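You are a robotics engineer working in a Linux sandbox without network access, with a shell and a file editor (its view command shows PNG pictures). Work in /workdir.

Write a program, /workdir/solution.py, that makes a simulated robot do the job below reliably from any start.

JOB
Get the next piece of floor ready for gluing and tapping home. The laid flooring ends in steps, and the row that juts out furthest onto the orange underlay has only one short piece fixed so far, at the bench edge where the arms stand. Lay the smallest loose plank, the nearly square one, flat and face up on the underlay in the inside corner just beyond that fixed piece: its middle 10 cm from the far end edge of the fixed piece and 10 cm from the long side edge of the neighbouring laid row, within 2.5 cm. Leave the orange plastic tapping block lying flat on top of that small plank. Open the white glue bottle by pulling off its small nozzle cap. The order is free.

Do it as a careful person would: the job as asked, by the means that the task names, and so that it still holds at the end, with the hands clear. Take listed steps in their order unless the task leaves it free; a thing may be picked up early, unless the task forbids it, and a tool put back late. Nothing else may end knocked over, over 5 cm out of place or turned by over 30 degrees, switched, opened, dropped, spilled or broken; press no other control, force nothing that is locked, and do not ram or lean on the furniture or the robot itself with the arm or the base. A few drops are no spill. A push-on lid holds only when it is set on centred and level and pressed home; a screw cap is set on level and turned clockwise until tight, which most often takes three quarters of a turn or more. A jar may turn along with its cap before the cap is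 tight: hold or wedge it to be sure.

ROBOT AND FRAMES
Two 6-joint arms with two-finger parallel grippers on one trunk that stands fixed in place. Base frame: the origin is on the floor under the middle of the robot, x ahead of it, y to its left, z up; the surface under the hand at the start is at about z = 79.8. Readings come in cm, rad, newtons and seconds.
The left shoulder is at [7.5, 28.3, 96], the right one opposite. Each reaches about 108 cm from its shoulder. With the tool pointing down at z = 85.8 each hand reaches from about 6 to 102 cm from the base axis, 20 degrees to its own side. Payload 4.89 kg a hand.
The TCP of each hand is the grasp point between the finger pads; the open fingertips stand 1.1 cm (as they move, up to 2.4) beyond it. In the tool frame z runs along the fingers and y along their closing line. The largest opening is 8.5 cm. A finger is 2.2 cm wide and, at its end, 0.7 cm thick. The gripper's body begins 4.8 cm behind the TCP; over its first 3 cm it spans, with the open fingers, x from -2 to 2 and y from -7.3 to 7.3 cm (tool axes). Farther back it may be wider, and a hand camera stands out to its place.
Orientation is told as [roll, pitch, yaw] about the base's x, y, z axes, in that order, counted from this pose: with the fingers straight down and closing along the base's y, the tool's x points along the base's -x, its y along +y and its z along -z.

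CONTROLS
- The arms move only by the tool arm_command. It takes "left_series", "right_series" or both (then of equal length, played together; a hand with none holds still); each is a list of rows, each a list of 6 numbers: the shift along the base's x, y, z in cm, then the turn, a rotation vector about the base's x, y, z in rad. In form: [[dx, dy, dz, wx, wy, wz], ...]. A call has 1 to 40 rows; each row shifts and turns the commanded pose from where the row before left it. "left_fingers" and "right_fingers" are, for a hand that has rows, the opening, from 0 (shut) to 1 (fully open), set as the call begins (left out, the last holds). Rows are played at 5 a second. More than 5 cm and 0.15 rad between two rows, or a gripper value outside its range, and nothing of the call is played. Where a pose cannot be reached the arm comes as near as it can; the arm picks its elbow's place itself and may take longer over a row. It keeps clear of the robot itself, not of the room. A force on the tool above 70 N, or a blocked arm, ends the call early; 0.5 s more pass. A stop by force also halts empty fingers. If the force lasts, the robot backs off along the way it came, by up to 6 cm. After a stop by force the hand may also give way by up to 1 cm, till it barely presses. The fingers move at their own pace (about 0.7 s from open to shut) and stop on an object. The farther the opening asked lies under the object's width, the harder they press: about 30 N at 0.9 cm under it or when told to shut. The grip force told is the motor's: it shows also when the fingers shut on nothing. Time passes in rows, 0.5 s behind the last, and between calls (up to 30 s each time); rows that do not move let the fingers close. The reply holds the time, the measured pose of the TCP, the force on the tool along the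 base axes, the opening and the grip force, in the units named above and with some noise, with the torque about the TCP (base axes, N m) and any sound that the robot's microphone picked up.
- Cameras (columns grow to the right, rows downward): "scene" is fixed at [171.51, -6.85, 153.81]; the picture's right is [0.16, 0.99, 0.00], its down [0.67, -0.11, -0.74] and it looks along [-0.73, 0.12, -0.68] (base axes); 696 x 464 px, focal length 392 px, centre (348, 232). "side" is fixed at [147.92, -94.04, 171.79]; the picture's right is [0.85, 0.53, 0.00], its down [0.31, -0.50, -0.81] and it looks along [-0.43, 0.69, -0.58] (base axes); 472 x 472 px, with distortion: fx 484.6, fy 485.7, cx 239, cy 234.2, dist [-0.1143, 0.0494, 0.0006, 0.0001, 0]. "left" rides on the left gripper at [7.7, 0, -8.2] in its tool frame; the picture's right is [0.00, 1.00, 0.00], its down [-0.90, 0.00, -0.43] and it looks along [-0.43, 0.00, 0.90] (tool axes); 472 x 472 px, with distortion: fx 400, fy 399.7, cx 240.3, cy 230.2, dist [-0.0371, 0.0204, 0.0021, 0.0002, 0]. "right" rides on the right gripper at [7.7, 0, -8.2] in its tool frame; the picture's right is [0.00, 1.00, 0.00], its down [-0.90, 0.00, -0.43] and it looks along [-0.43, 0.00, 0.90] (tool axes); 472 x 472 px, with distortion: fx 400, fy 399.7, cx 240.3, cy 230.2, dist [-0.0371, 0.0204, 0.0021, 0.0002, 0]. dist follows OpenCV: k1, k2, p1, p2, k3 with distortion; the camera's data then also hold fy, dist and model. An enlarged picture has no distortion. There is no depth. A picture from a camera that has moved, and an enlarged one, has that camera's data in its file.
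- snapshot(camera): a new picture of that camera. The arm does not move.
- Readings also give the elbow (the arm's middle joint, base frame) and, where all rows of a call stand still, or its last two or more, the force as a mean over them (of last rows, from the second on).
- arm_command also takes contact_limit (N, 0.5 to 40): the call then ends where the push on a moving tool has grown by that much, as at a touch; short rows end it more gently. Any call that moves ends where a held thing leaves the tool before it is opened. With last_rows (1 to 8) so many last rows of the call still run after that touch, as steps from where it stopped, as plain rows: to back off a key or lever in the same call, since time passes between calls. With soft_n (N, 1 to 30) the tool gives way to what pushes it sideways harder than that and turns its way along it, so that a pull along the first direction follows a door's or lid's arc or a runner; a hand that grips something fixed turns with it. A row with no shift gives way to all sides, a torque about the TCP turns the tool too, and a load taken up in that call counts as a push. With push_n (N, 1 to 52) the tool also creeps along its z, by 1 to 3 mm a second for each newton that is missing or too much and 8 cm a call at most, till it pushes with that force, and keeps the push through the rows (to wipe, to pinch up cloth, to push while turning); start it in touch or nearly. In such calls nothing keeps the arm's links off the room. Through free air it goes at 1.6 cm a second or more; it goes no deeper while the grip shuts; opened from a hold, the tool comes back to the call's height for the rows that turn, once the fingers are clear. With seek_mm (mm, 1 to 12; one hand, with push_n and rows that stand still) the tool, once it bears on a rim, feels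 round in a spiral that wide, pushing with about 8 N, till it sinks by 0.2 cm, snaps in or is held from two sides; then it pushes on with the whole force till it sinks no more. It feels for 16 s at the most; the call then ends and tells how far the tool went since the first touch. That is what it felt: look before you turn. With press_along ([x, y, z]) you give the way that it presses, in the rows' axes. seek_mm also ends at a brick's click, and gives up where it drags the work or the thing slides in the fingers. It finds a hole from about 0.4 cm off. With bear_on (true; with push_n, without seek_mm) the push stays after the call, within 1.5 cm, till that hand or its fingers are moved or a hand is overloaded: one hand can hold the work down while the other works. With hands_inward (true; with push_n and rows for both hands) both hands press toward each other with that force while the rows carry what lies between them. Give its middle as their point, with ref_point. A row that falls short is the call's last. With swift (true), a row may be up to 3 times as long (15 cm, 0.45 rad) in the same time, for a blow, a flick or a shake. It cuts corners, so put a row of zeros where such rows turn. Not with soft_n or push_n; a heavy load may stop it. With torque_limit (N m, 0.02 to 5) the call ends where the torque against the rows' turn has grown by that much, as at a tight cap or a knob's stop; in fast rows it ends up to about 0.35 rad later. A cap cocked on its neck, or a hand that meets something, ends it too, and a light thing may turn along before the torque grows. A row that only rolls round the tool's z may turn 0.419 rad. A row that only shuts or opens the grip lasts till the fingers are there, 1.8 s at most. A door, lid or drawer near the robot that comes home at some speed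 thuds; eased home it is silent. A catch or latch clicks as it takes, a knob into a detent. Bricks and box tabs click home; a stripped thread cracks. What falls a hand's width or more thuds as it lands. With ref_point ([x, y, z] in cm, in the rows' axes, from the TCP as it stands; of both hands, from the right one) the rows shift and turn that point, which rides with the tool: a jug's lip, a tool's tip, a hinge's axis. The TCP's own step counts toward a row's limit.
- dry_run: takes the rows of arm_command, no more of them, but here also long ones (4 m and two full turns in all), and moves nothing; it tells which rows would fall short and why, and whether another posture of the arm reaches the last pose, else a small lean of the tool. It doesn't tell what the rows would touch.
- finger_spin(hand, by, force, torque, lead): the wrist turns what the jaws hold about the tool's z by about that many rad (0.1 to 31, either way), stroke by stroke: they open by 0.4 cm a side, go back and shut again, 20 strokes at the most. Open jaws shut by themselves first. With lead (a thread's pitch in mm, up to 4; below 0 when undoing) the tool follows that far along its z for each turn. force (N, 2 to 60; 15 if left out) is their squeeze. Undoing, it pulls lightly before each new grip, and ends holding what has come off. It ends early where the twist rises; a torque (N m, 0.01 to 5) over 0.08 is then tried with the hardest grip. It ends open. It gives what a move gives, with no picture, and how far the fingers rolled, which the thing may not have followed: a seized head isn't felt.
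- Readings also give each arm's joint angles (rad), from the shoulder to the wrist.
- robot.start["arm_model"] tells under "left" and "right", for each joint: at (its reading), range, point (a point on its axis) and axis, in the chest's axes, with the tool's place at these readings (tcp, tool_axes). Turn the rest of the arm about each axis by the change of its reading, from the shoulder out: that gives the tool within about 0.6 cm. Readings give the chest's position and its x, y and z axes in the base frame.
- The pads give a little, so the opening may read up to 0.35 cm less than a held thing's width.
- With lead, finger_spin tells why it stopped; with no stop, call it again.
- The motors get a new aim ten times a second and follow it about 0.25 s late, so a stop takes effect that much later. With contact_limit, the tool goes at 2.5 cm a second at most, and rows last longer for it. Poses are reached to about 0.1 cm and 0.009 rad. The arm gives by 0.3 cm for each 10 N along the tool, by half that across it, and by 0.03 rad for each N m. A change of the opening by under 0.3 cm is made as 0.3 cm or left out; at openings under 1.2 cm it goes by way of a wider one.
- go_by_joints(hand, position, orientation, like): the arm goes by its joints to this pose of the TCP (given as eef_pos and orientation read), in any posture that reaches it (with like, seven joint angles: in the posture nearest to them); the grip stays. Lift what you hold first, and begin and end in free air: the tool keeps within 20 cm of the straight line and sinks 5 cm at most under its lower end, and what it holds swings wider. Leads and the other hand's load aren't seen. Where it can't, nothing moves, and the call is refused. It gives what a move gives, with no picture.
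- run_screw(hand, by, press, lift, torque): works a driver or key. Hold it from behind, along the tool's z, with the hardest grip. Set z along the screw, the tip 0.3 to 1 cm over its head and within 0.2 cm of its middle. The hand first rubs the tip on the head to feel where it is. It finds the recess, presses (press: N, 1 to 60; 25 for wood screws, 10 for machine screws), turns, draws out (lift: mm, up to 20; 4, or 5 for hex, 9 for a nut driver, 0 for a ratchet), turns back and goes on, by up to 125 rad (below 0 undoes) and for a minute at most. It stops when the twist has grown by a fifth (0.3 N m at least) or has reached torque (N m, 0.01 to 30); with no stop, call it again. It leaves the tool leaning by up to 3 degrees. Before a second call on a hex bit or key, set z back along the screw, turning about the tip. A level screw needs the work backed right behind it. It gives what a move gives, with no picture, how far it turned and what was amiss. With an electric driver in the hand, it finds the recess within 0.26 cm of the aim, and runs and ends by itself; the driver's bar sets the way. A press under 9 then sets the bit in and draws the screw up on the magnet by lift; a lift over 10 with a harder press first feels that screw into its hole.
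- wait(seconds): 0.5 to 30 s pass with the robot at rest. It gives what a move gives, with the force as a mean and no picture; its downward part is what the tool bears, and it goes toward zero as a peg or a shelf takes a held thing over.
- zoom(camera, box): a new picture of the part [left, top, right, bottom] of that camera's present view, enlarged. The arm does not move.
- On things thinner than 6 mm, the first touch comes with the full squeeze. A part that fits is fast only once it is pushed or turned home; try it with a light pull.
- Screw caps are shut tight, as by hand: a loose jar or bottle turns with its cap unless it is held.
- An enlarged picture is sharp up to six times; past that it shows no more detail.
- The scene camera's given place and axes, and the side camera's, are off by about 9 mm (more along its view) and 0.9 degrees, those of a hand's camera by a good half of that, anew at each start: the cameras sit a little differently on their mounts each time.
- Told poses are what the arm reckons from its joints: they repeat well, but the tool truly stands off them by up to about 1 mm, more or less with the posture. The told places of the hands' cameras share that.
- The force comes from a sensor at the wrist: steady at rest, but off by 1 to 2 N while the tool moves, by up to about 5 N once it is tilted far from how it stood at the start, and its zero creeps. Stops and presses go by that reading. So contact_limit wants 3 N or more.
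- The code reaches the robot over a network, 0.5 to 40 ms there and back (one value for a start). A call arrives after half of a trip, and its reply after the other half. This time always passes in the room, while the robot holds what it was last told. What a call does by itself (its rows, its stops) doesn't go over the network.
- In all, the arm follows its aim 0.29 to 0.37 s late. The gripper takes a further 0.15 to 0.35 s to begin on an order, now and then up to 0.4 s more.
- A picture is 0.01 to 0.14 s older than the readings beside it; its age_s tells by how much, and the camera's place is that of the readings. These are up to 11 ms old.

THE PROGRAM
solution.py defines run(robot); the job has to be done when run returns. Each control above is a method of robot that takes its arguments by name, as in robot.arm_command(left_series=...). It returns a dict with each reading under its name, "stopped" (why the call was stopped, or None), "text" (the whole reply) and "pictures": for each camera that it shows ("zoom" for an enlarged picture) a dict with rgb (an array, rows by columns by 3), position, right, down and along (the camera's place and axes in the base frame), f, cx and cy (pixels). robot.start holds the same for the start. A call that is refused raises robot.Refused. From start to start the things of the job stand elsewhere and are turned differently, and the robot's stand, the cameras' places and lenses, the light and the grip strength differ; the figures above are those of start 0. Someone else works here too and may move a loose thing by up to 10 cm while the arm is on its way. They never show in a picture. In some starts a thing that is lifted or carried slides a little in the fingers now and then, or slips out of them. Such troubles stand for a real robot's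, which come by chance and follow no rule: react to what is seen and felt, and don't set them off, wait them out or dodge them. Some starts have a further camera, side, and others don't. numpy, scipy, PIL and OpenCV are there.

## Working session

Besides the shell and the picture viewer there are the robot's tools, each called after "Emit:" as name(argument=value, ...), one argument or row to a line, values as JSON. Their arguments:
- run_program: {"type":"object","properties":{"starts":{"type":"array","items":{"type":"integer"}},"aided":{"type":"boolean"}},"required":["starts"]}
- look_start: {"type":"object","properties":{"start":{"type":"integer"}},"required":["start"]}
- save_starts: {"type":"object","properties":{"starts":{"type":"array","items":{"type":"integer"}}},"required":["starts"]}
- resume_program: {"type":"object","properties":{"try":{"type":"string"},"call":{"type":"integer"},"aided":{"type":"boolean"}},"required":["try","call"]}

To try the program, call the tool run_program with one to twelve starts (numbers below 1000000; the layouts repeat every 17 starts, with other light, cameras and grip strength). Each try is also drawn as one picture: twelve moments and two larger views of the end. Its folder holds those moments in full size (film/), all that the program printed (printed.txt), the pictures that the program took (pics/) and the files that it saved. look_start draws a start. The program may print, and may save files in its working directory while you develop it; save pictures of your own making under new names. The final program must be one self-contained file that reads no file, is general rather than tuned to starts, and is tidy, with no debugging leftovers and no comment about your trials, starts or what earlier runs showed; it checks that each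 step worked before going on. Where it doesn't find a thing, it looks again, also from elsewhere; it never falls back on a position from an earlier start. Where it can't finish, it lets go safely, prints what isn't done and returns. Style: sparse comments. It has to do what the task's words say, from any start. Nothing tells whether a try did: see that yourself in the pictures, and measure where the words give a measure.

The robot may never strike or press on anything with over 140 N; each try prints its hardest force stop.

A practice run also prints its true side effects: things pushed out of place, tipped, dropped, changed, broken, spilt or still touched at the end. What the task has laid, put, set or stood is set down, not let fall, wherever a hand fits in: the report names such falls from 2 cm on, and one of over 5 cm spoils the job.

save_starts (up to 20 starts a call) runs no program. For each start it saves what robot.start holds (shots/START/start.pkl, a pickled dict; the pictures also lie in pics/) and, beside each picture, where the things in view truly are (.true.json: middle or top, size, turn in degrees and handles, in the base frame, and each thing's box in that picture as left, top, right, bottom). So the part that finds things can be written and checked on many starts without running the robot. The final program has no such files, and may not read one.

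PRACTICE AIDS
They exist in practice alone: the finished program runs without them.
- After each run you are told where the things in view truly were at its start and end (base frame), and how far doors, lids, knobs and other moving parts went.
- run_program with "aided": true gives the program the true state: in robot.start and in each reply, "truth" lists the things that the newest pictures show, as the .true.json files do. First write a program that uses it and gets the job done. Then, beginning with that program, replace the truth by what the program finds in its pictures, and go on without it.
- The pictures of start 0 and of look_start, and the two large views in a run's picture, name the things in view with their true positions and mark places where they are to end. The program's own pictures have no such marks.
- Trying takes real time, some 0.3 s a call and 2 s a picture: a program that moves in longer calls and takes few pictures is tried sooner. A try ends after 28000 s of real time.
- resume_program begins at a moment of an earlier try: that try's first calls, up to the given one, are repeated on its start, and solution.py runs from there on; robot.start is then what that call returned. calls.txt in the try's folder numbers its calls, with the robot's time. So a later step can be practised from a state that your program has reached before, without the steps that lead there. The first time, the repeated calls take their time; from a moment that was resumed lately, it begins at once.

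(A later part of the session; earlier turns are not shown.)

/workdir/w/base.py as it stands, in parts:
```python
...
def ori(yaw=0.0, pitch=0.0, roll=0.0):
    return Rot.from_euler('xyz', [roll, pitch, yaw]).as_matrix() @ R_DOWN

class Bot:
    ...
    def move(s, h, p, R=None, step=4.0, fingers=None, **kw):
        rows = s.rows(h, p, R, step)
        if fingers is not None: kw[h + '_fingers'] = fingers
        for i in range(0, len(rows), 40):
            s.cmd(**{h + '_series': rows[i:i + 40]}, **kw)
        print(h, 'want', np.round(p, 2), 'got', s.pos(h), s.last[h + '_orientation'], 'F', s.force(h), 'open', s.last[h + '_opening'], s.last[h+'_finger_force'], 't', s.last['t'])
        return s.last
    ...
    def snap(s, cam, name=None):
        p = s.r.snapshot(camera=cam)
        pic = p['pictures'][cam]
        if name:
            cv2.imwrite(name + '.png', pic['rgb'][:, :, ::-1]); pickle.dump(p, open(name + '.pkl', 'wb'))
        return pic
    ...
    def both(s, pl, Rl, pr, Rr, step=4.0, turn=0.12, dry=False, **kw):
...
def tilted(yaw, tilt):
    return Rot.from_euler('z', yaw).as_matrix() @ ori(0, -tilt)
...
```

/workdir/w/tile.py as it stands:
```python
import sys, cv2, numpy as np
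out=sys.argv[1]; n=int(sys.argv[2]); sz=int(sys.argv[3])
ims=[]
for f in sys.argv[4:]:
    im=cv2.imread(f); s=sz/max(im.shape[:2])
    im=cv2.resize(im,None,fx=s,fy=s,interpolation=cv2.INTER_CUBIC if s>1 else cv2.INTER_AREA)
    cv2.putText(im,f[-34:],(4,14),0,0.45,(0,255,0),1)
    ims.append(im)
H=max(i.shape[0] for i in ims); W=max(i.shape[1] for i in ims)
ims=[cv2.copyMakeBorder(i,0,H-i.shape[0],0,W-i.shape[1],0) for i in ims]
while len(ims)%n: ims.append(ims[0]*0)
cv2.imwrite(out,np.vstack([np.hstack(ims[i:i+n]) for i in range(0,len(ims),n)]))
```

Emit:
resume_program(
  try="005_start2",
  call=16,
  aided=true,
)

```text
start 2: the program ran to its end; ended at 54 s after 19 calls; force stops 0; side effects: short plank is still touched; picture: runs/006_start2/film.png
truly, at the start (base frame, cm): short plank middle [30.3, 21.2, 79.0], turned 180.0 degrees; next row top [89.8, 4.0, 78.3], turned -90.0 degrees; tapping block middle [35.1, -0.1, 81.3], turned -178.0 degrees; floor glue bottle middle [70.0, 22.8, 81.3], turned -73.0 degrees; full plank middle [65.5, 44.2, 82.0], turned -82.0 degrees; full plank middle [65.1, 43.3, 80.5], turned -83.0 degrees; full plank middle [64.7, 42.4, 79.0], turned -84.0 degrees; nozzle cap middle [80.7, 26.1, 81.3], turned -73.0 degrees
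truly, at the end (base frame, cm): short plank middle [55.1, 4.8, 81.5], turned -180.0 degrees; next row top [89.8, 4.0, 78.3], turned -90.0 degrees; tapping block middle [35.3, -1.1, 81.3], turned 175.0 degrees; floor glue bottle middle [70.0, 22.8, 81.3], turned -73.0 degrees; nozzle cap middle [80.7, 26.1, 81.3], turned -73.0 degrees; claw hammer middle [100.9, 11.2, 79.7], turned 155.0 degrees; cut plank middle [96.0, -2.2, 80.0], turned -102.0 degrees; full plank middle [64.7, 42.4, 79.0], turned -84.0 degrees; full plank middle [65.1, 43.3, 80.5], turned -83.0 degrees; full plank middle [65.5, 44.2, 82.0], turned -82.0 degrees
   left [39.35 21.24 83.31] [-0.002, 0.232, 0.004] F [11.7  1.2 -1.3] T [-0.2, -0.19, 0.13] open 5.97 1.1 t 21.9
   right [21.66 21.24 82.96] [0.005, -0.024, 0.003] F [-11.8  -0.3  -1.5] T [0.06, 0.22, -0.07] open 5.91 0.4 t 21.9
23.5 [39.33 21.29 83.48] [21.68 21.25 82.88] gap 17.65 [22.1  0.6 -0.5] [-22.3   0.4  -2.3] None []
25.1 [41.79 19.64 83.42] [24.11 19.62 82.87] gap 17.68 [21.8  1.1  0.4] [-22.3   0.7  -1.3] None []
26.7 [44.25 17.91 83.46] [26.59 17.9  82.82] gap 17.66 [21.5  1.   0. ] [-22.5   0.2  -2.2] None []
28.3 [46.68 16.3  83.52] [29.01 16.33 82.81] gap 17.67 [21.3  1.5  0.1] [-21.3  -0.1  -1.5] None []
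29.9 [49.09 14.66 83.52] [31.45 14.65 82.88] gap 17.64 [21.6  0.3 -0.1] [-23.4   0.5  -1.3] None []
31.5 [51.57 13.   83.49] [33.89 13.03 82.88] gap 17.68 [21.5  1.5 -0.1] [-22.4   0.7  -1.8] None []
33.1 [54.   11.36 83.48] [36.36 11.32 82.82] gap 17.64 [20.7  0.5 -0.2] [-22.1   0.9  -1.6] None []
34.7 [56.46  9.73 83.45] [38.8   9.7  82.81] gap 17.66 [19.9  0.4  0. ] [-21.4   0.8  -1.7] None []
36.4 [58.92  8.07 83.45] [41.26  8.04 82.8 ] gap 17.66 [21.5 -0.1 -0.3] [-22.6   0.9  -1.7] None []
38.0 [61.34  6.42 83.51] [43.7   6.41 82.82] gap 17.64 [20.4 -0.1 -1. ] [-21.4   1.3  -1.7] None []
39.6 [63.83  4.83 83.48] [46.15  4.8  82.85] gap 17.68 [21.4  0.1  0.4] [-22.5   1.6  -1.7] None []
TRUTH {'name': 'short plank', 'centre': [55.1, 4.8, 81.5], 'size': [15.5, 11.7, 1.5], 'yaw': -180.0, 'tilt': 1, 'foot_top_z': [80.6, 82.3]}
42.2 [58.95  8.05 83.46] [41.31  8.04 82.83] gap 17.64 [19.6 -0.7 -0.3] [-20.    0.6  -1.6] None []
44.8 [54.08 11.34 83.45] [36.42 11.29 82.79] gap 17.66 [19.7 -0.2 -0.1] [-19.    0.4  -1.6] None []
47.4 [49.14 14.64 83.51] [31.48 14.63 82.81] gap 17.66 [19.9  0.6 -0.1] [-18.9   0.2  -1.1] None []
50.0 [44.28 17.91 83.49] [26.63 17.91 82.9 ] gap 17.65 [20.1 -0.1  0. ] [-19.9   0.   -1.5] None []
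TRUTH {'name': 'short plank', 'centre': [35.5, 17.9, 81.5], 'size': [15.5, 11.7, 1.5], 'yaw': -180.0, 'tilt': 1, 'foot_top_z': [80.7, 82.3]}
53.9 [63.78  4.86 83.46] [46.13  4.84 82.84] gap 17.65 [19.3  1.  -0.2] [-21.1   1.4  -1.3] None []
TRUTH {'name': 'short plank', 'centre': [55.1, 4.8, 81.5], 'size': [15.5, 11.7, 1.5], 'yaw': -180.0, 'tilt': 1, 'foot_top_z': [80.6, 82.3]}
```

```bash
cd /workdir/runs/006*; cut -c1-220 printed.txt
```

```text
   left [39.35 21.24 83.31] [-0.002, 0.232, 0.004] F [11.7  1.2 -1.3] T [-0.2, -0.19, 0.13] open 5.97 1.1 t 21.9
   right [21.66 21.24 82.96] [0.005, -0.024, 0.003] F [-11.8  -0.3  -1.5] T [0.06, 0.22, -0.07] open 5.91 0.4 t 21.9
23.5 [39.33 21.29 83.48] [21.68 21.25 82.88] gap 17.65 [22.1  0.6 -0.5] [-22.3   0.4  -2.3] None []
25.1 [41.79 19.64 83.42] [24.11 19.62 82.87] gap 17.68 [21.8  1.1  0.4] [-22.3   0.7  -1.3] None []
26.7 [44.25 17.91 83.46] [26.59 17.9  82.82] gap 17.66 [21.5  1.   0. ] [-22.5   0.2  -2.2] None []
28.3 [46.68 16.3  83.52] [29.01 16.33 82.81] gap 17.67 [21.3  1.5  0.1] [-21.3  -0.1  -1.5] None []
29.9 [49.09 14.66 83.52] [31.45 14.65 82.88] gap 17.64 [21.6  0.3 -0.1] [-23.4   0.5  -1.3] None []
31.5 [51.57 13.   83.49] [33.89 13.03 82.88] gap 17.68 [21.5  1.5 -0.1] [-22.4   0.7  -1.8] None []
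33.1 [54.   11.36 83.48] [36.36 11.32 82.82] gap 17.64 [20.7  0.5 -0.2] [-22.1   0.9  -1.6] None []
34.7 [56.46  9.73 83.45] [38.8   9.7  82.81] gap 17.66 [19.9  0.4  0. ] [-21.4   0.8  -1.7] None []
36.4 [58.92  8.07 83.45] [41.26  8.04 82.8 ] gap 17.66 [21.5 -0.1 -0.3] [-22.6   0.9  -1.7] None []
38.0 [61.34  6.42 83.51] [43.7   6.41 82.82] gap 17.64 [20.4 -0.1 -1. ] [-21.4   1.3  -1.7] None []
39.6 [63.83  4.83 83.48] [46.15  4.8  82.85] gap 17.68 [21.4  0.1  0.4] [-22.5   1.6  -1.7] None []
TRUTH {'name': 'short plank', 'centre': [55.1, 4.8, 81.5], 'size': [15.5, 11.7, 1.5], 'yaw': -180.0, 'tilt': 1, 'foot_top_z': [80.6, 82.3]}
42.2 [58.95  8.05 83.46] [41.31  8.04 82.83] gap 17.64 [19.6 -0.7 -0.3] [-20.    0.6  -1.6] None []
44.8 [54.08 11.34 83.45] [36.42 11.29 82.79] gap 17.66 [19.7 -0.2 -0.1] [-19.    0.4  -1.6] None []
47.4 [49.14 14.64 83.51] [31.48 14.63 82.81] gap 17.66 [19.9  0.6 -0.1] [-18.9   0.2  -1.1] None []
50.0 [44.28 17.91 83.49] [26.63 17.91 82.9 ] gap 17.65 [20.1 -0.1  0. ] [-19.9   0.   -1.5] None []
TRUTH {'name': 'short plank', 'centre': [35.5, 17.9, 81.5], 'size': [15.5, 11.7, 1.5], 'yaw': -180.0, 'tilt': 1, 'foot_top_z': [80.7, 82.3]}
53.9 [63.78  4.86 83.46] [46.13  4.84 82.84] gap 17.65 [19.3  1.  -0.2] [-21.1   1.4  -1.3] None []
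TRUTH {'name': 'short plank', 'centre': [55.1, 4.8, 81.5], 'size': [15.5, 11.7, 1.5], 'yaw': -180.0, 'tilt': 1, 'foot_top_z': [80.6, 82.3]}
```

```bash
cd /workdir; cat w/base.py > solution.py; cat >> solution.py <<'E'

def run(robot):
    b = Bot(robot)
    T = {t['name']: t for t in robot.start['truth']}
    pickle.dump(robot.start, open('start.pkl', 'wb'))
    DOWN = np.radians(25.5)
    def view(cam_xy, h, yaw=0.0, lean=DOWN):
        R = tilted(yaw, -lean)
        along = R @ np.array([-0.431, 0, 0.902])
        cam = np.array([cam_xy[0], cam_xy[1], 79.8]) - along * h
        return cam - R @ np.array([7.7, 0, -8.2]), R
    b.both(*view((48, 18), 50, 0, 0.25), *view((42, -32), 50, 0, 0.25))
    b.snap('left', 'L0'); b.snap('right', 'R0'); b.snap('scene', 'S0')
    c = np.array(T['short plank']['centre']); k = np.array(T['tapping block']['centre'])
    bo = np.array(T['floor glue bottle']['centre'])
    u = np.array([np.cos(0.297), np.sin(0.297), 0])
    b.move('left', *view((74, 15), 48, 0, 0.25)); b.snap('left', 'L1')
    b.move('left', *view(c + [1, 0, 0], 27, 0, 0.3)); b.snap('left', 'L2')
    b.move('left', *view(c + [19, -16, 0], 30, 0, 0.3)); b.snap('left', 'L3')
    b.move('left', *view(bo, 32, 0.297, DOWN)); b.snap('left', 'L4')
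    b.move('left', bo + 11.5 * u + [0, 0, 7], tilted(0.297, -0.2)); b.snap('left', 'L5')
    b.move('left', [55, 40, 108], ori(0))
    b.move('right', *view(k, 28, 0, 0.25)); b.snap('right', 'R1')
    b.move('right', *view(c + [19, -16, 0], 30, 0, 0.3)); b.snap('right', 'R2')
E
```

```text
(no output)
```

Emit:
run_program(
  starts=[0,1,2,3,4,5,6,7,8,9,10,11],
  aided=true,
)

```text
start 0: the program ran to its end; ended at 20 s after 19 calls; force stops 0; side effects: none; picture: runs/007_start0/film.png
truly, at the start (base frame, cm): short plank middle [35.3, 21.3, 79.0], turned 180.0 degrees; next row top [94.8, 4.0, 78.3], turned -90.0 degrees; tapping block middle [42.6, -5.3, 81.3], turned -137.0 degrees; floor glue bottle middle [75.0, 22.8, 81.3], turned -73.0 degrees; full plank middle [70.5, 44.2, 82.0], turned -82.0 degrees; full plank middle [70.1, 43.3, 80.5], turned -83.0 degrees; full plank middle [69.7, 42.4, 79.0], turned -83.0 degrees; nozzle cap middle [85.7, 26.1, 81.3], turned -73.0 degrees
truly, at the end (base frame, cm): short plank middle [35.3, 21.3, 79.0], turned 180.0 degrees; next row top [94.8, 4.0, 78.3], turned -90.0 degrees; tapping block middle [42.6, -5.3, 81.3], turned -137.0 degrees; floor glue bottle middle [75.0, 22.8, 81.3], turned -73.0 degrees; full plank middle [70.5, 44.2, 82.0], turned -82.0 degrees; full plank middle [70.1, 43.3, 80.5], turned -83.0 degrees; full plank middle [69.7, 42.4, 79.0], turned -83.0 degrees; nozzle cap middle [85.7, 26.1, 81.3], turned -73.0 degrees
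   left [ 43.65  17.95 119.  ] [-0.002, 0.248, 0.0] F [-0.2  0.1  0.8] T [-0.01, -0.05, 0.0] open 8.51 0.0 t 2.3
   right [ 37.72 -32.02 119.03] [0.002, 0.248, 0.0] F [-0.2  0.7  0.2] T [-0.1, -0.03, 0.01] open 8.51 0.1 t 2.3
left want [ 70.1   15.   117.02] got [ 70.16  15.07 117.01] [0.0, 0.251, 0.0] F [-0.2 -0.2  0.7] open 8.51 0.0 t 4.5
left want [37.31 21.3  96.4 ] got [37.35 21.27 96.46] [0.002, 0.299, 0.002] F [-0.4 -0.3  1.1] open 8.51 0.0 t 7.3
left want [54.88  5.3  99.36] got [54.82  5.32 99.25] [0.002, 0.304, -0.002] F [-0.5  0.   0.6] open 8.51 0.0 t 9.2
left want [ 78.25  23.79 101.07] got [ 78.29  23.78 101.19] [-0.003, 0.445, 0.295] F [-0.3  0.2  0.6] open 8.51 0.0 t 11.6
left want [86.   26.17 88.3 ] got [85.99 26.22 88.25] [0.0, 0.199, 0.298] F [-0.4 -0.2  0.6] open 8.51 0.0 t 13.2
left want [ 55  40 108] got [ 54.94  39.93 108.1 ] [-0.004, -0.004, 0.002] F [ 0.2 -0.6 -0.3] open 8.51 0.2 t 15.9
right want [42.59 -5.3  97.41] got [42.57 -5.3  97.4 ] [-0.003, 0.251, 0.002] F [ 0.2  0.3 -0.5] open 8.51 0.1 t 18.4
right want [54.88  5.3  99.36] got [54.9   5.32 99.33] [0.002, 0.3, 0.002] F [ 0.   0.7 -1. ] open 8.51 0.1 t 20.2

start 1: the program ran to its end; ended at 19 s after 19 calls; force stops 0; side effects: none; picture: runs/007_start1/film.png
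truly, at the start (base frame, cm): short plank middle [35.3, 16.3, 79.0], turned 180.0 degrees; next row top [94.8, -1.0, 78.3], turned -90.0 degrees; tapping block middle [45.6, -15.6, 81.3], turned -119.0 degrees; floor glue bottle middle [75.0, 17.8, 81.3], turned -73.0 degrees; full plank middle [70.5, 39.2, 82.0], turned -82.0 degrees; full plank middle [70.1, 38.3, 80.5], turned -83.0 degrees; full plank middle [69.7, 37.4, 79.0], turned -83.0 degrees; nozzle cap middle [85.7, 21.1, 81.3], turned -73.0 degrees
truly, at the end (base frame, cm): short plank middle [35.3, 16.3, 79.0], turned 180.0 degrees; next row top [94.8, -1.0, 78.3], turned -90.0 degrees; tapping block middle [45.6, -15.6, 81.3], turned -119.0 degrees; floor glue bottle middle [75.0, 17.8, 81.3], turned -73.0 degrees; full plank middle [70.5, 39.2, 82.0], turned -82.0 degrees; full plank middle [70.1, 38.3, 80.5], turned -83.0 degrees; full plank middle [69.7, 37.4, 79.0], turned -83.0 degrees; nozzle cap middle [85.7, 21.1, 81.3], turned -73.0 degrees
   left [ 43.67  18.1  118.98] [0.005, 0.248, 0.003] F [-0.3  0.4  0.2] T [-0.03, -0.03, 0.0] open 8.52 0.2 t 2.2
   right [ 37.66 -31.99 118.9 ] [0.003, 0.244, -0.002] F [0.1 0.2 0.1] T [0.0, 0.0, -0.01] open 8.52 0.0 t 2.2
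left want [ 70.1   15.   117.02] got [ 70.13  14.96 117.03] [-0.005, 0.25, 0.0] F [-0.1 -0.2  0.8] open 8.52 0.1 t 4.3
left want [37.31 16.3  96.4 ] got [37.42 16.23 96.36] [0.003, 0.3, 0.003] F [-0.3 -0.4  0.5] open 8.52 0.0 t 6.9
left want [54.88  0.3  99.36] got [54.87  0.27 99.33] [0.0, 0.304, -0.007] F [-0.4  0.2  0.2] open 8.52 0.0 t 8.7
left want [ 78.25  18.79 101.07] got [ 78.22  18.84 101.19] [-0.002, 0.44, 0.3] F [-0.6 -1.2  1.2] open 8.52 0.1 t 11.0
left want [86.   21.17 88.3 ] got [85.99 21.22 88.26] [-0.001, 0.211, 0.297] F [-0.3 -0.9  0.1] open 8.52 0.1 t 12.4
left want [ 55  40 108] got [ 55.    40.09 107.95] [0.0, -0.012, 0.002] F [0.7 0.1 0.1] open 8.52 0.1 t 15.2
right want [ 45.59 -15.6   97.41] got [ 45.52 -15.73  97.37] [-0.004, 0.25, -0.002] F [-0.4 -0.7 -0.1] open 8.52 0.1 t 17.4
right want [54.88  0.3  99.36] got [54.9   0.36 99.41] [-0.002, 0.302, 0.001] F [-0.2 -0.5 -0.7] open 8.52 0.0 t 19.0

start 2: the program ran to its end; ended at 20 s after 19 calls; force stops 0; side effects: none; picture: runs/007_start2/film.png
truly, at the start (base frame, cm): short plank middle [30.3, 21.2, 79.0], turned 180.0 degrees; next row top [89.8, 4.0, 78.3], turned -90.0 degrees; tapping block middle [35.1, -0.1, 81.3], turned -178.0 degrees; floor glue bottle middle [70.0, 22.8, 81.3], turned -73.0 degrees; full plank middle [65.5, 44.2, 82.0], turned -82.0 degrees; full plank middle [65.1, 43.3, 80.5], turned -83.0 degrees; full plank middle [64.7, 42.4, 79.0], turned -84.0 degrees; nozzle cap middle [80.7, 26.1, 81.3], turned -73.0 degrees
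truly, at the end (base frame, cm): short plank middle [30.3, 21.2, 79.0], turned 180.0 degrees; next row top [89.8, 4.0, 78.3], turned -90.0 degrees; tapping block middle [35.1, -0.1, 81.3], turned -178.0 degrees; floor glue bottle middle [70.0, 22.8, 81.3], turned -73.0 degrees; full plank middle [65.5, 44.2, 82.0], turned -82.0 degrees; full plank middle [65.1, 43.3, 80.5], turned -83.0 degrees; full plank middle [64.7, 42.4, 79.0], turned -84.0 degrees; nozzle cap middle [80.7, 26.1, 81.3], turned -73.0 degrees
   left [ 43.61  18.04 118.97] [0.005, 0.246, 0.0] F [-0.1  2.  -0.2] T [-0.28, -0.02, 0.05] open 8.53 0.0 t 2.4
   right [ 37.68 -31.9  118.95] [0.0, 0.246, -0.002] F [-0.6 -0.6  1.3] T [0.07, -0.09, -0.04] open 8.53 0.1 t 2.4
left want [ 70.1   15.   117.02] got [ 70.1   14.99 117.11] [-0.005, 0.249, -0.004] F [0.3 0.8 0.1] open 8.53 0.1 t 4.6
left want [32.31 21.2  96.4 ] got [32.25 21.16 96.35] [0.003, 0.3, 0.002] F [0.8 0.5 0.1] open 8.53 0.1 t 7.4
left want [49.88  5.2  99.36] got [49.87  5.13 99.38] [0.002, 0.305, 0.004] F [ 0.3  1.5 -0.2] open 8.53 0.1 t 9.2
left want [ 73.25  23.79 101.07] got [ 73.23  23.87 101.03] [-0.005, 0.443, 0.295] F [ 0.5  2.1 -0.2] open 8.53 0.1 t 11.5
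left want [81.   26.17 88.3 ] got [81.02 26.06 88.41] [-0.003, 0.206, 0.293] F [0.9 1.3 0.6] open 8.53 0.0 t 12.9
left want [ 55  40 108] got [ 54.99  40.02 107.93] [0.004, -0.005, 0.003] F [-0.1 -0.4 -0.2] open 8.53 0.1 t 15.6
right want [35.09 -0.1  97.41] got [35.07 -0.17 97.47] [-0.002, 0.255, 0.002] F [-0.6 -1.1  1.4] open 8.53 0.0 t 18.2
right want [49.88  5.2  99.36] got [49.91  5.17 99.38] [0.005, 0.299, 0.004] F [-0.7 -0.8  1.2] open 8.53 0.1 t 19.6

start 3: the program ran to its end; ended at 20 s after 19 calls; force stops 0; side effects: none; picture: runs/007_start3/film.png
truly, at the start (base frame, cm): short plank middle [30.3, 21.2, 79.0], turned 180.0 degrees; next row top [89.8, 4.0, 78.3], turned -90.0 degrees; tapping block middle [33.3, 3.1, 81.3], turned 172.0 degrees; floor glue bottle middle [70.0, 22.8, 81.3], turned -73.0 degrees; full plank middle [65.5, 44.2, 82.0], turned -82.0 degrees; full plank middle [65.1, 43.3, 80.5], turned -83.0 degrees; full plank middle [64.7, 42.4, 79.0], turned -84.0 degrees; nozzle cap middle [80.7, 26.1, 81.3], turned -73.0 degrees
truly, at the end (base frame, cm): short plank middle [30.3, 21.2, 79.0], turned 180.0 degrees; next row top [89.8, 4.0, 78.3], turned -90.0 degrees; tapping block middle [33.3, 3.1, 81.3], turned 172.0 degrees; floor glue bottle middle [70.0, 22.8, 81.3], turned -73.0 degrees; full plank middle [65.5, 44.2, 82.0], turned -82.0 degrees; full plank middle [65.1, 43.3, 80.5], turned -83.0 degrees; full plank middle [64.7, 42.4, 79.0], turned -84.0 degrees; nozzle cap middle [80.7, 26.1, 81.3], turned -73.0 degrees
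   left [ 43.77  18.1  118.91] [0.002, 0.251, 0.0] F [0.2 0.2 0.5] T [-0.03, 0.03, -0.02] open 8.52 0.0 t 2.7
   right [ 37.71 -31.97 118.98] [0.004, 0.246, -0.003] F [0.2 0.7 0.1] T [-0.09, 0.02, 0.02] open 8.52 0.1 t 2.7
left want [ 70.1   15.   117.02] got [ 70.05  14.94 117.04] [0.0, 0.251, -0.002] F [0.1 0.2 0.9] open 8.52 0.1 t 4.8
left want [32.31 21.2  96.4 ] got [32.28 21.28 96.36] [-0.003, 0.297, 0.002] F [ 0.5 -0.3  0.5] open 8.52 0.2 t 7.7
left want [49.88  5.2  99.36] got [49.93  5.13 99.33] [0.004, 0.304, 0.0] F [-0.4  0.6  0.7] open 8.52 0.0 t 9.7
left want [ 73.25  23.79 101.07] got [ 73.12  23.82 101.12] [-0.009, 0.445, 0.299] F [ 0.4 -0.8  0.3] open 8.52 0.1 t 12.0
left want [81.   26.17 88.3 ] got [81.04 26.15 88.3 ] [0.007, 0.203, 0.295] F [ 0.1 -0.2  0.7] open 8.52 0.2 t 13.5
left want [ 55  40 108] got [ 55.03  39.99 107.96] [0.0, -0.012, -0.004] F [ 0.6 -0.1  0.4] open 8.52 0.0 t 15.9
right want [33.29  3.1  97.41] got [33.27  3.07 97.49] [-0.002, 0.251, 0.007] F [0.6 0.3 0. ] open 8.52 0.1 t 18.8
right want [49.88  5.2  99.36] got [49.88  5.22 99.27] [0.005, 0.298, 0.002] F [0.2 0.1 0.1] open 8.52 0.0 t 20.4

start 4: the program ran to its end; ended at 20 s after 19 calls; force stops 0; side effects: none; picture: runs/007_start4/film.png
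truly, at the start (base frame, cm): short plank middle [30.3, 16.3, 79.0], turned 180.0 degrees; next row top [89.8, -1.0, 78.3], turned -90.0 degrees; tapping block middle [31.0, -14.3, 81.3], turned -135.0 degrees; floor glue bottle middle [70.0, 17.8, 81.3], turned -73.0 degrees; full plank middle [65.5, 39.2, 82.0], turned -82.0 degrees; full plank middle [65.1, 38.3, 80.5], turned -83.0 degrees; full plank middle [64.7, 37.4, 79.0], turned -83.0 degrees; nozzle cap middle [80.7, 21.1, 81.3], turned -73.0 degrees
truly, at the end (base frame, cm): short plank middle [30.3, 16.3, 79.0], turned 180.0 degrees; next row top [89.8, -1.0, 78.3], turned -90.0 degrees; tapping block middle [31.0, -14.3, 81.3], turned -135.0 degrees; floor glue bottle middle [70.0, 17.8, 81.3], turned -73.0 degrees; full plank middle [65.5, 39.2, 82.0], turned -82.0 degrees; full plank middle [65.1, 38.3, 80.5], turned -83.0 degrees; full plank middle [64.7, 37.4, 79.0], turned -83.0 degrees; nozzle cap middle [80.7, 21.1, 81.3], turned -73.0 degrees
   left [ 43.61  18.04 118.94] [0.005, 0.248, 0.002] F [ 0.9 -0.3 -0.4] T [0.02, 0.12, -0.02] open 8.52 0.1 t 2.3
   right [ 37.71 -31.98 118.97] [0.003, 0.248, -0.002] F [ 0.2  0.6 -0.4] T [-0.07, 0.06, 0.03] open 8.52 0.1 t 2.3
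left want [ 70.1   15.   117.02] got [ 70.17  15.01 117.12] [-0.002, 0.257, -0.002] F [ 0.6 -0.3 -0.7] open 8.52 0.0 t 4.5
left want [32.31 16.3  96.4 ] got [32.31 16.36 96.39] [-0.005, 0.293, 0.0] F [ 0.9 -0.5 -0.4] open 8.52 0.1 t 7.4
left want [49.88  0.3  99.36] got [49.82  0.18 99.34] [0.003, 0.305, -0.002] F [ 0.7 -0.3 -0.5] open 8.52 0.1 t 9.3
left want [ 73.25  18.79 101.07] got [ 73.32  18.89 101.1 ] [-0.002, 0.443, 0.299] F [ 0.7 -0.5 -0.2] open 8.52 0.0 t 11.6
left want [81.   21.17 88.3 ] got [80.99 21.13 88.37] [0.002, 0.203, 0.298] F [ 0.3 -0.6  0.1] open 8.52 0.1 t 13.1
left want [ 55  40 108] got [ 54.99  40.06 107.96] [0.0, -0.008, -0.002] F [-0.2 -0.3 -0.5] open 8.52 0.0 t 16.0
right want [ 30.99 -14.3   97.41] got [ 30.94 -14.35  97.38] [-0.002, 0.253, -0.002] F [-0.2  0.4 -0.1] open 8.52 0.0 t 18.3
right want [49.88  0.3  99.36] got [49.96  0.27 99.35] [0.002, 0.295, 0.003] F [-0.4  0.2 -0.5] open 8.52 0.1 t 20.4

start 5: the program ran to its end; ended at 21 s after 19 calls; force stops 0; side effects: none; picture: runs/007_start5/film.png
truly, at the start (base frame, cm): short plank middle [30.3, 16.2, 79.0], turned 180.0 degrees; next row top [89.8, -1.0, 78.3], turned -90.0 degrees; tapping block middle [44.3, -40.9, 81.3], turned 3.0 degrees; floor glue bottle middle [70.0, 17.8, 81.3], turned -73.0 degrees; full plank middle [65.5, 39.2, 82.0], turned -82.0 degrees; full plank middle [65.1, 38.3, 80.5], turned -83.0 degrees; full plank middle [64.7, 37.4, 79.0], turned -84.0 degrees; nozzle cap middle [80.7, 21.1, 81.3], turned -73.0 degrees
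truly, at the end (base frame, cm): short plank middle [30.3, 16.2, 79.0], turned 180.0 degrees; next row top [89.8, -1.0, 78.3], turned -90.0 degrees; tapping block middle [44.3, -40.9, 81.3], turned 3.0 degrees; floor glue bottle middle [70.0, 17.8, 81.3], turned -73.0 degrees; full plank middle [65.5, 39.2, 82.0], turned -82.0 degrees; full plank middle [65.1, 38.3, 80.5], turned -83.0 degrees; full plank middle [64.7, 37.4, 79.0], turned -84.0 degrees; nozzle cap middle [80.7, 21.1, 81.3], turned -73.0 degrees
   left [ 43.69  18.   118.99] [0.0, 0.245, 0.0] F [-0.7  0.   0.2] T [0.0, -0.09, -0.02] open 8.53 0.0 t 2.5
   right [ 37.67 -31.98 118.99] [0.0, 0.244, -0.002] F [-0.3 -0.1 -0.6] T [-0.01, -0.02, -0.03] open 8.53 0.0 t 2.5
left want [ 70.1   15.   117.02] got [ 70.07  15.01 117.01] [-0.005, 0.255, -0.002] F [-0.2 -0.2  0.7] open 8.53 0.0 t 4.8
left want [32.31 16.2  96.4 ] got [32.36 16.2  96.46] [0.003, 0.297, 0.002] F [-0.3 -0.2  0.1] open 8.53 0.0 t 7.7
left want [49.88  0.2  99.36] got [49.85  0.16 99.32] [0.005, 0.299, 0.002] F [ 0.4 -0.1 -0.6] open 8.53 0.0 t 9.6
left want [ 73.25  18.79 101.07] got [ 73.23  18.81 101.07] [-0.007, 0.445, 0.297] F [ 0.4 -0.2  0.4] open 8.53 0.1 t 12.0
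left want [81.   21.17 88.3 ] got [80.98 21.16 88.34] [0.003, 0.206, 0.297] F [ 0.  -0.5  0.2] open 8.53 0.0 t 13.5
left want [ 55  40 108] got [ 54.99  39.94 108.  ] [0.002, -0.005, -0.002] F [0.  0.2 1. ] open 8.53 0.1 t 16.2
right want [ 44.29 -40.9   97.41] got [ 44.28 -40.97  97.44] [0.002, 0.255, -0.002] F [ 0.2 -0.5  0.2] open 8.53 0.1 t 18.3
right want [49.88  0.2  99.36] got [49.9   0.21 99.36] [-0.003, 0.3, 0.005] F [ 0.1 -0.9 -0.4] open 8.53 0.1 t 21.3

start 6: the program ran to its end; ended at 20 s after 19 calls; force stops 0; side effects: none; picture: runs/007_start6/film.png
truly, at the start (base frame, cm): short plank middle [30.3, 21.3, 79.0], turned 180.0 degrees; next row top [89.8, 4.0, 78.3], turned -90.0 degrees; tapping block middle [35.9, -27.3, 81.3], turned -38.0 degrees; floor glue bottle middle [70.0, 22.8, 81.3], turned -73.0 degrees; full plank middle [65.5, 44.2, 82.0], turned -82.0 degrees; full plank middle [65.1, 43.3, 80.5], turned -83.0 degrees; full plank middle [64.7, 42.4, 79.0], turned -83.0 degrees; nozzle cap middle [80.7, 26.1, 81.3], turned -73.0 degrees
truly, at the end (base frame, cm): short plank middle [30.3, 21.3, 79.0], turned 180.0 degrees; next row top [89.8, 4.0, 78.3], turned -90.0 degrees; tapping block middle [35.9, -27.3, 81.3], turned -38.0 degrees; floor glue bottle middle [70.0, 22.8, 81.3], turned -73.0 degrees; full plank middle [65.5, 44.2, 82.0], turned -82.0 degrees; full plank middle [65.1, 43.3, 80.5], turned -83.0 degrees; full plank middle [64.7, 42.4, 79.0], turned -83.0 degrees; nozzle cap middle [80.7, 26.1, 81.3], turned -73.0 degrees
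   left [ 43.66  17.97 118.97] [0.002, 0.246, -0.002] F [-0.4  0.5 -0.5] T [-0.08, -0.03, -0.01] open 8.51 0.0 t 2.5
   right [ 37.71 -31.96 118.92] [0.004, 0.246, -0.002] F [ 0.9  0.6 -0.2] T [-0.11, 0.13, 0.03] open 8.51 0.0 t 2.5
left want [ 70.1   15.   117.02] got [ 70.09  15.12 117.06] [-0.002, 0.248, -0.002] F [-0.9  0.9  0. ] open 8.51 0.1 t 4.6
left want [32.31 21.3  96.4 ] got [32.42 21.22 96.37] [0.002, 0.3, 0.001] F [-0.2  0.6 -0.5] open 8.51 0.0 t 7.4
left want [49.88  5.3  99.36] got [49.84  5.3  99.29] [0.002, 0.307, 0.007] F [-0.3  0.6 -0.6] open 8.51 0.1 t 9.3
left want [ 73.25  23.79 101.07] got [ 73.22  23.78 101.1 ] [-0.003, 0.445, 0.295] F [-0.7  0.6 -0.3] open 8.51 0.1 t 11.5
left want [81.   26.17 88.3 ] got [81.06 26.24 88.25] [-0.002, 0.205, 0.293] F [-0.6  0.8 -0.7] open 8.51 0.0 t 13.1
left want [ 55  40 108] got [ 54.9   39.99 107.94] [-0.004, -0.012, 0.004] F [-0.1  0.2 -0.3] open 8.51 0.1 t 15.5
right want [ 35.89 -27.3   97.41] got [ 35.86 -27.26  97.46] [0.0, 0.251, -0.002] F [-0.2  0.4  0.7] open 8.51 0.1 t 17.4
right want [49.88  5.3  99.36] got [49.91  5.29 99.34] [-0.007, 0.301, 0.005] F [0.4 0.  0. ] open 8.51 0.0 t 19.8

start 7: the program ran to its end; ended at 21 s after 19 calls; force stops 0; side effects: none; picture: runs/007_start7/film.png
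truly, at the start (base frame, cm): short plank middle [30.3, 21.2, 79.0], turned 180.0 degrees; next row top [89.8, 4.0, 78.3], turned -90.0 degrees; tapping block middle [27.6, -16.8, 81.3], turned -148.0 degrees; floor glue bottle middle [70.0, 22.8, 81.3], turned -73.0 degrees; full plank middle [65.5, 44.2, 82.0], turned -82.0 degrees; full plank middle [65.1, 43.3, 80.5], turned -83.0 degrees; full plank middle [64.7, 42.4, 79.0], turned -84.0 degrees; nozzle cap middle [80.7, 26.1, 81.3], turned -73.0 degrees
truly, at the end (base frame, cm): short plank middle [30.3, 21.2, 79.0], turned 180.0 degrees; next row top [89.8, 4.0, 78.3], turned -90.0 degrees; tapping block middle [27.6, -16.8, 81.3], turned -148.0 degrees; floor glue bottle middle [70.0, 22.8, 81.3], turned -73.0 degrees; full plank middle [65.5, 44.2, 82.0], turned -82.0 degrees; full plank middle [65.1, 43.3, 80.5], turned -83.0 degrees; full plank middle [64.7, 42.4, 79.0], turned -84.0 degrees; nozzle cap middle [80.7, 26.1, 81.3], turned -73.0 degrees
   left [ 43.67  17.99 118.93] [0.005, 0.252, 0.002] F [-0.7 -0.3 -0.5] T [0.06, -0.09, 0.01] open 8.51 0.1 t 2.7
   right [ 37.68 -32.   118.91] [0.004, 0.248, -0.003] F [-0.2  0.3 -1.2] T [-0.07, 0.01, 0.01] open 8.51 0.0 t 2.7
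left want [ 70.1   15.   117.02] got [ 70.15  14.9  117.02] [-0.007, 0.248, -0.003] F [-0.9 -0.6 -0.8] open 8.51 0.0 t 4.9
left want [32.31 21.2  96.4 ] got [32.33 21.28 96.45] [0.005, 0.297, 0.003] F [-1.   0.5 -0.2] open 8.51 0.1 t 7.8
left want [49.88  5.2  99.36] got [49.81  5.12 99.39] [0.002, 0.302, 0.0] F [-0.8 -0.5 -0.7] open 8.51 0.0 t 9.7
left want [ 73.25  23.79 101.07] got [ 73.25  23.87 101.07] [-0.007, 0.448, 0.295] F [-2.1 -0.4  0.3] open 8.51 0.1 t 12.0
left want [81.   26.17 88.3 ] got [81.01 26.09 88.3 ] [0.0, 0.204, 0.297] F [-0.7  0.1  0.1] open 8.51 0.0 t 13.6
left want [ 55  40 108] got [ 54.97  40.01 108.05] [-0.003, -0.009, 0.003] F [ 0.4 -0.7 -0.5] open 8.51 0.0 t 16.1
right want [ 27.59 -16.8   97.41] got [ 27.56 -16.88  97.45] [-0.002, 0.246, 0.005] F [-0.6 -0.3 -0.3] open 8.51 0.1 t 18.4
right want [49.88  5.2  99.36] got [49.93  5.26 99.29] [-0.002, 0.303, 0.0] F [-0.3 -0.3 -0.4] open 8.51 0.1 t 20.7

start 8: the program ran to its end; ended at 22 s after 19 calls; force stops 0; side effects: none; picture: runs/007_start8/film.png
truly, at the start (base frame, cm): short plank middle [30.3, 11.2, 79.0], turned 180.0 degrees; next row top [89.8, -6.0, 78.3], turned -90.0 degrees; tapping block middle [46.1, -50.3, 81.3], turned 157.0 degrees; floor glue bottle middle [70.0, 12.8, 81.3], turned -73.0 degrees; full plank middle [65.5, 34.2, 82.0], turned -82.0 degrees; full plank middle [65.1, 33.3, 80.5], turned -83.0 degrees; full plank middle [64.7, 32.4, 79.0], turned -84.0 degrees; nozzle cap middle [80.7, 16.1, 81.3], turned -73.0 degrees
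truly, at the end (base frame, cm): short plank middle [30.3, 11.2, 79.0], turned 180.0 degrees; next row top [89.8, -6.0, 78.3], turned -90.0 degrees; tapping block middle [46.1, -50.3, 81.3], turned 157.0 degrees; floor glue bottle middle [70.0, 12.8, 81.3], turned -73.0 degrees; full plank middle [65.5, 34.2, 82.0], turned -82.0 degrees; full plank middle [65.1, 33.3, 80.5], turned -83.0 degrees; full plank middle [64.7, 32.4, 79.0], turned -84.0 degrees; nozzle cap middle [80.7, 16.1, 81.3], turned -73.0 degrees
   left [ 43.68  17.96 119.04] [0.004, 0.246, -0.002] F [ 0.7 -1.  -0.3] T [0.15, 0.14, -0.02] open 8.5 0.1 t 2.3
   right [ 37.79 -32.08 118.95] [0.003, 0.248, 0.0] F [0.  0.1 0.6] T [0.0, -0.02, -0.02] open 8.5 0.0 t 2.3
left want [ 70.1   15.   117.02] got [ 70.08  15.08 116.97] [0.0, 0.257, 0.005] F [-0.4 -0.1  0.3] open 8.5 0.1 t 4.4
left want [32.31 11.2  96.4 ] got [32.28 11.21 96.39] [-0.002, 0.298, -0.004] F [-0.2 -0.1 -0.2] open 8.5 0.1 t 7.3
left want [49.88 -4.8  99.36] got [49.97 -4.88 99.44] [0.0, 0.3, -0.004] F [-0.7 -0.1  0.2] open 8.5 0.1 t 9.2
left want [ 73.25  13.79 101.07] got [ 73.14  13.86 101.06] [-0.005, 0.442, 0.302] F [ 0.6 -0.1  0.1] open 8.5 0.1 t 11.5
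left want [81.   16.17 88.3 ] got [81.02 16.18 88.33] [0.007, 0.208, 0.297] F [0.2 0.6 0.5] open 8.5 0.1 t 13.0
left want [ 55  40 108] got [ 54.89  40.   107.94] [0.0, -0.005, 0.002] F [ 0.4 -0.4 -0.4] open 8.5 0.1 t 16.0
right want [ 46.09 -50.3   97.41] got [ 46.06 -50.34  97.31] [-0.002, 0.25, -0.002] F [-0.1  0.5  0.7] open 8.5 0.0 t 18.2
right want [49.88 -4.8  99.36] got [49.99 -4.74 99.46] [-0.004, 0.297, 0.003] F [-0.1 -0.2  0. ] open 8.5 0.1 t 21.5

start 9: the program ran to its end; ended at 22 s after 19 calls; force stops 0; side effects: none; picture: runs/007_start9/film.png
truly, at the start (base frame, cm): short plank middle [35.3, 21.2, 79.0], turned 180.0 degrees; next row top [94.8, 4.0, 78.3], turned -90.0 degrees; tapping block middle [34.5, -38.3, 81.3], turned 166.0 degrees; floor glue bottle middle [75.0, 22.8, 81.3], turned -73.0 degrees; full plank middle [70.5, 44.2, 82.0], turned -82.0 degrees; full plank middle [70.1, 43.3, 80.5], turned -83.0 degrees; full plank middle [69.7, 42.4, 79.0], turned -84.0 degrees; nozzle cap middle [85.7, 26.1, 81.3], turned -73.0 degrees
truly, at the end (base frame, cm): short plank middle [35.3, 21.2, 79.0], turned 180.0 degrees; next row top [94.8, 4.0, 78.3], turned -90.0 degrees; tapping block middle [34.5, -38.3, 81.3], turned 166.0 degrees; floor glue bottle middle [75.0, 22.8, 81.3], turned -73.0 degrees; full plank middle [70.5, 44.2, 82.0], turned -82.0 degrees; full plank middle [70.1, 43.3, 80.5], turned -83.0 degrees; full plank middle [69.7, 42.4, 79.0], turned -84.0 degrees; nozzle cap middle [85.7, 26.1, 81.3], turned -73.0 degrees
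   left [ 43.66  18.06 118.93] [0.003, 0.249, -0.002] F [ 0.3 -0.2 -0.7] T [0.02, 0.06, 0.04] open 8.52 0.1 t 2.5
   right [ 37.67 -31.96 118.91] [0.004, 0.246, -0.002] F [ 0.2 -0.1 -0.7] T [0.01, 0.06, -0.01] open 8.52 0.0 t 2.5
left want [ 70.1   15.   117.02] got [ 70.13  14.95 117.11] [0.0, 0.251, -0.002] F [-0.6  0.3 -0.3] open 8.52 0.0 t 4.7
left want [37.31 21.2  96.4 ] got [37.3  21.18 96.37] [-0.002, 0.295, 0.0] F [ 0.2  0.  -0.4] open 8.52 0.0 t 7.4
left want [54.88  5.2  99.36] got [54.89  5.13 99.38] [0.0, 0.304, -0.002] F [-0.3  0.1 -0.7] open 8.52 0.1 t 9.3
left want [ 78.25  23.79 101.07] got [ 78.28  23.92 101.02] [0.002, 0.449, 0.305] F [-0.7  0.3 -1.2] open 8.52 0.1 t 11.8
left want [86.   26.17 88.3 ] got [85.99 26.1  88.36] [0.0, 0.199, 0.295] F [ 0.2  0.  -0.1] open 8.52 0.0 t 13.3
left want [ 55  40 108] got [ 55.06  39.99 107.95] [0.002, 0.0, 0.006] F [-0.4 -0.3 -0.2] open 8.52 0.0 t 16.9
right want [ 34.49 -38.3   97.41] got [ 34.45 -38.33  97.38] [0.002, 0.252, -0.002] F [ 0.6  0.3 -0.5] open 8.52 0.0 t 18.7
right want [54.88  5.2  99.36] got [54.87  5.28 99.35] [-0.007, 0.295, 0.005] F [ 0.3  0.2 -0.5] open 8.52 0.0 t 22.1

start 10: the program ran to its end; ended at 20 s after 19 calls; force stops 0; side effects: none; picture: runs/007_start10/film.png
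truly, at the start (base frame, cm): short plank middle [35.3, 16.2, 79.0], turned 180.0 degrees; next row top [94.8, -1.0, 78.3], turned -90.0 degrees; tapping block middle [49.6, -21.5, 81.3], turned 111.0 degrees; floor glue bottle middle [75.0, 17.8, 81.3], turned -73.0 degrees; full plank middle [70.5, 39.2, 82.0], turned -82.0 degrees; full plank middle [70.1, 38.3, 80.5], turned -83.0 degrees; full plank middle [69.7, 37.4, 79.0], turned -84.0 degrees; nozzle cap middle [85.7, 21.1, 81.3], turned -73.0 degrees
truly, at the end (base frame, cm): short plank middle [35.3, 16.2, 79.0], turned 180.0 degrees; next row top [94.8, -1.0, 78.3], turned -90.0 degrees; tapping block middle [49.6, -21.5, 81.3], turned 111.0 degrees; floor glue bottle middle [75.0, 17.8, 81.3], turned -73.0 degrees; full plank middle [70.5, 39.2, 82.0], turned -82.0 degrees; full plank middle [70.1, 38.3, 80.5], turned -83.0 degrees; full plank middle [69.7, 37.4, 79.0], turned -84.0 degrees; nozzle cap middle [85.7, 21.1, 81.3], turned -73.0 degrees
   left [ 43.7   17.97 119.01] [0.002, 0.246, 0.0] F [ 0.4  0.9 -0.1] T [-0.13, 0.04, 0.03] open 8.53 0.0 t 2.0
   right [ 37.75 -31.95 119.02] [0.004, 0.246, 0.0] F [ 0.9  0.2 -1.5] T [-0.02, 0.2, 0.02] open 8.53 0.1 t 2.0
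left want [ 70.1   15.   117.02] got [ 70.12  15.01 116.99] [-0.002, 0.258, -0.002] F [-0.6  0.5 -0.2] open 8.53 0.0 t 4.2
left want [37.31 16.2  96.4 ] got [37.25 16.23 96.39] [-0.002, 0.295, -0.004] F [0.  0.4 0.6] open 8.53 0.0 t 6.9
left want [54.88  0.2  99.36] got [54.91  0.13 99.38] [0.002, 0.299, 0.005] F [0.1 0.3 0.4] open 8.53 0.0 t 9.0
left want [ 78.25  18.79 101.07] got [ 78.28  18.87 101.16] [0.0, 0.449, 0.299] F [-1.1  0.1  0.1] open 8.53 0.1 t 11.2
left want [86.   21.17 88.3 ] got [86.03 21.13 88.28] [0.002, 0.204, 0.296] F [-0.3  0.7  0.4] open 8.53 0.0 t 12.7
left want [ 55  40 108] got [ 54.94  40.03 107.88] [0.0, -0.01, -0.004] F [ 0.7 -0.1  0. ] open 8.53 0.1 t 15.6
right want [ 49.59 -21.5   97.41] got [ 49.56 -21.48  97.41] [-0.002, 0.253, 0.0] F [ 1.3 -0.6 -0.2] open 8.53 0.1 t 17.6
right want [54.88  0.2  99.36] got [54.89  0.2  99.41] [0.002, 0.295, 0.002] F [ 1.2  0.4 -0.7] open 8.53 0.0 t 19.5

start 11: the program ran to its end; ended at 22 s after 19 calls; force stops 0; side effects: none; picture: runs/007_start11/film.png
truly, at the start (base frame, cm): short plank middle [30.3, 21.2, 79.0], turned 180.0 degrees; next row top [89.8, 4.0, 78.3], turned -90.0 degrees; tapping block middle [33.6, -6.5, 81.3], turned 150.0 degrees; floor glue bottle middle [70.0, 22.8, 81.3], turned -73.0 degrees; full plank middle [65.5, 44.2, 82.0], turned -82.0 degrees; full plank middle [65.1, 43.3, 80.5], turned -83.0 degrees; full plank middle [64.7, 42.4, 79.0], turned -84.0 degrees
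truly, at the end (base frame, cm): short plank middle [30.3, 21.2, 79.0], turned 180.0 degrees; next row top [89.8, 4.0, 78.3], turned -90.0 degrees; tapping block middle [33.6, -6.5, 81.3], turned 150.0 degrees; floor glue bottle middle [70.0, 22.8, 81.3], turned -73.0 degrees; full plank middle [65.5, 44.2, 82.0], turned -82.0 degrees; full plank middle [65.1, 43.3, 80.5], turned -83.0 degrees; full plank middle [64.7, 42.4, 79.0], turned -84.0 degrees; nozzle cap middle [80.7, 26.1, 81.3], turned -73.0 degrees
   left [ 43.68  17.97 118.98] [0.002, 0.25, -0.002] F [-0.4  0.8  0.5] T [-0.11, -0.04, 0.02] open 8.52 0.0 t 2.6
   right [ 37.69 -32.02 118.94] [0.0, 0.245, -0.001] F [-0.1 -0.4 -1.2] T [0.06, 0.04, -0.06] open 8.52 0.0 t 2.6
left want [ 70.1   15.   117.02] got [ 70.12  15.03 117.04] [-0.002, 0.251, -0.002] F [-0.4  0.2  0.8] open 8.52 0.2 t 5.5
left want [32.31 21.2  96.4 ] got [32.32 21.19 96.42] [-0.002, 0.302, 0.003] F [0.2 0.  0.8] open 8.52 0.1 t 9.2
left want [49.88  5.2  99.36] got [49.88  5.08 99.29] [0.0, 0.297, 0.002] F [-0.5  0.6  1. ] open 8.52 0.2 t 11.2
left want [ 73.25  23.79 101.07] got [ 73.25  23.94 101.03] [-0.004, 0.449, 0.297] F [-0.3 -0.4  1.2] open 8.52 0.1 t 13.5
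left want [81.   26.17 88.3 ] got [81.   26.1  88.38] [0.007, 0.202, 0.297] F [-0.3 -0.3  0.8] open 8.52 0.0 t 14.9
left want [ 55  40 108] got [ 54.99  40.   107.98] [-0.003, -0.01, 0.004] F [-0.1 -0.2  0.1] open 8.52 0.1 t 17.4
right want [33.59 -6.5  97.41] got [33.52 -6.48 97.43] [-0.005, 0.25, 0.0] F [ 0.  -1.1 -0.5] open 8.52 0.0 t 19.8
right want [49.88  5.2  99.36] got [49.98  5.3  99.34] [0.005, 0.297, 0.004] F [-0.4 -0.4 -0.6] open 8.52 0.0 t 21.6
```

```bash
cd /workdir; sed -i '1i print = lambda *a, **k: None' solution.py; cp solution.py w/collect.py; python3 w/tile.py w/t.png 4 440 runs/007_start*/L0.png;  python3 w/tile.py w/t2.png 4 440 runs/007_start*/R0.png
```

```text
(no output)
```

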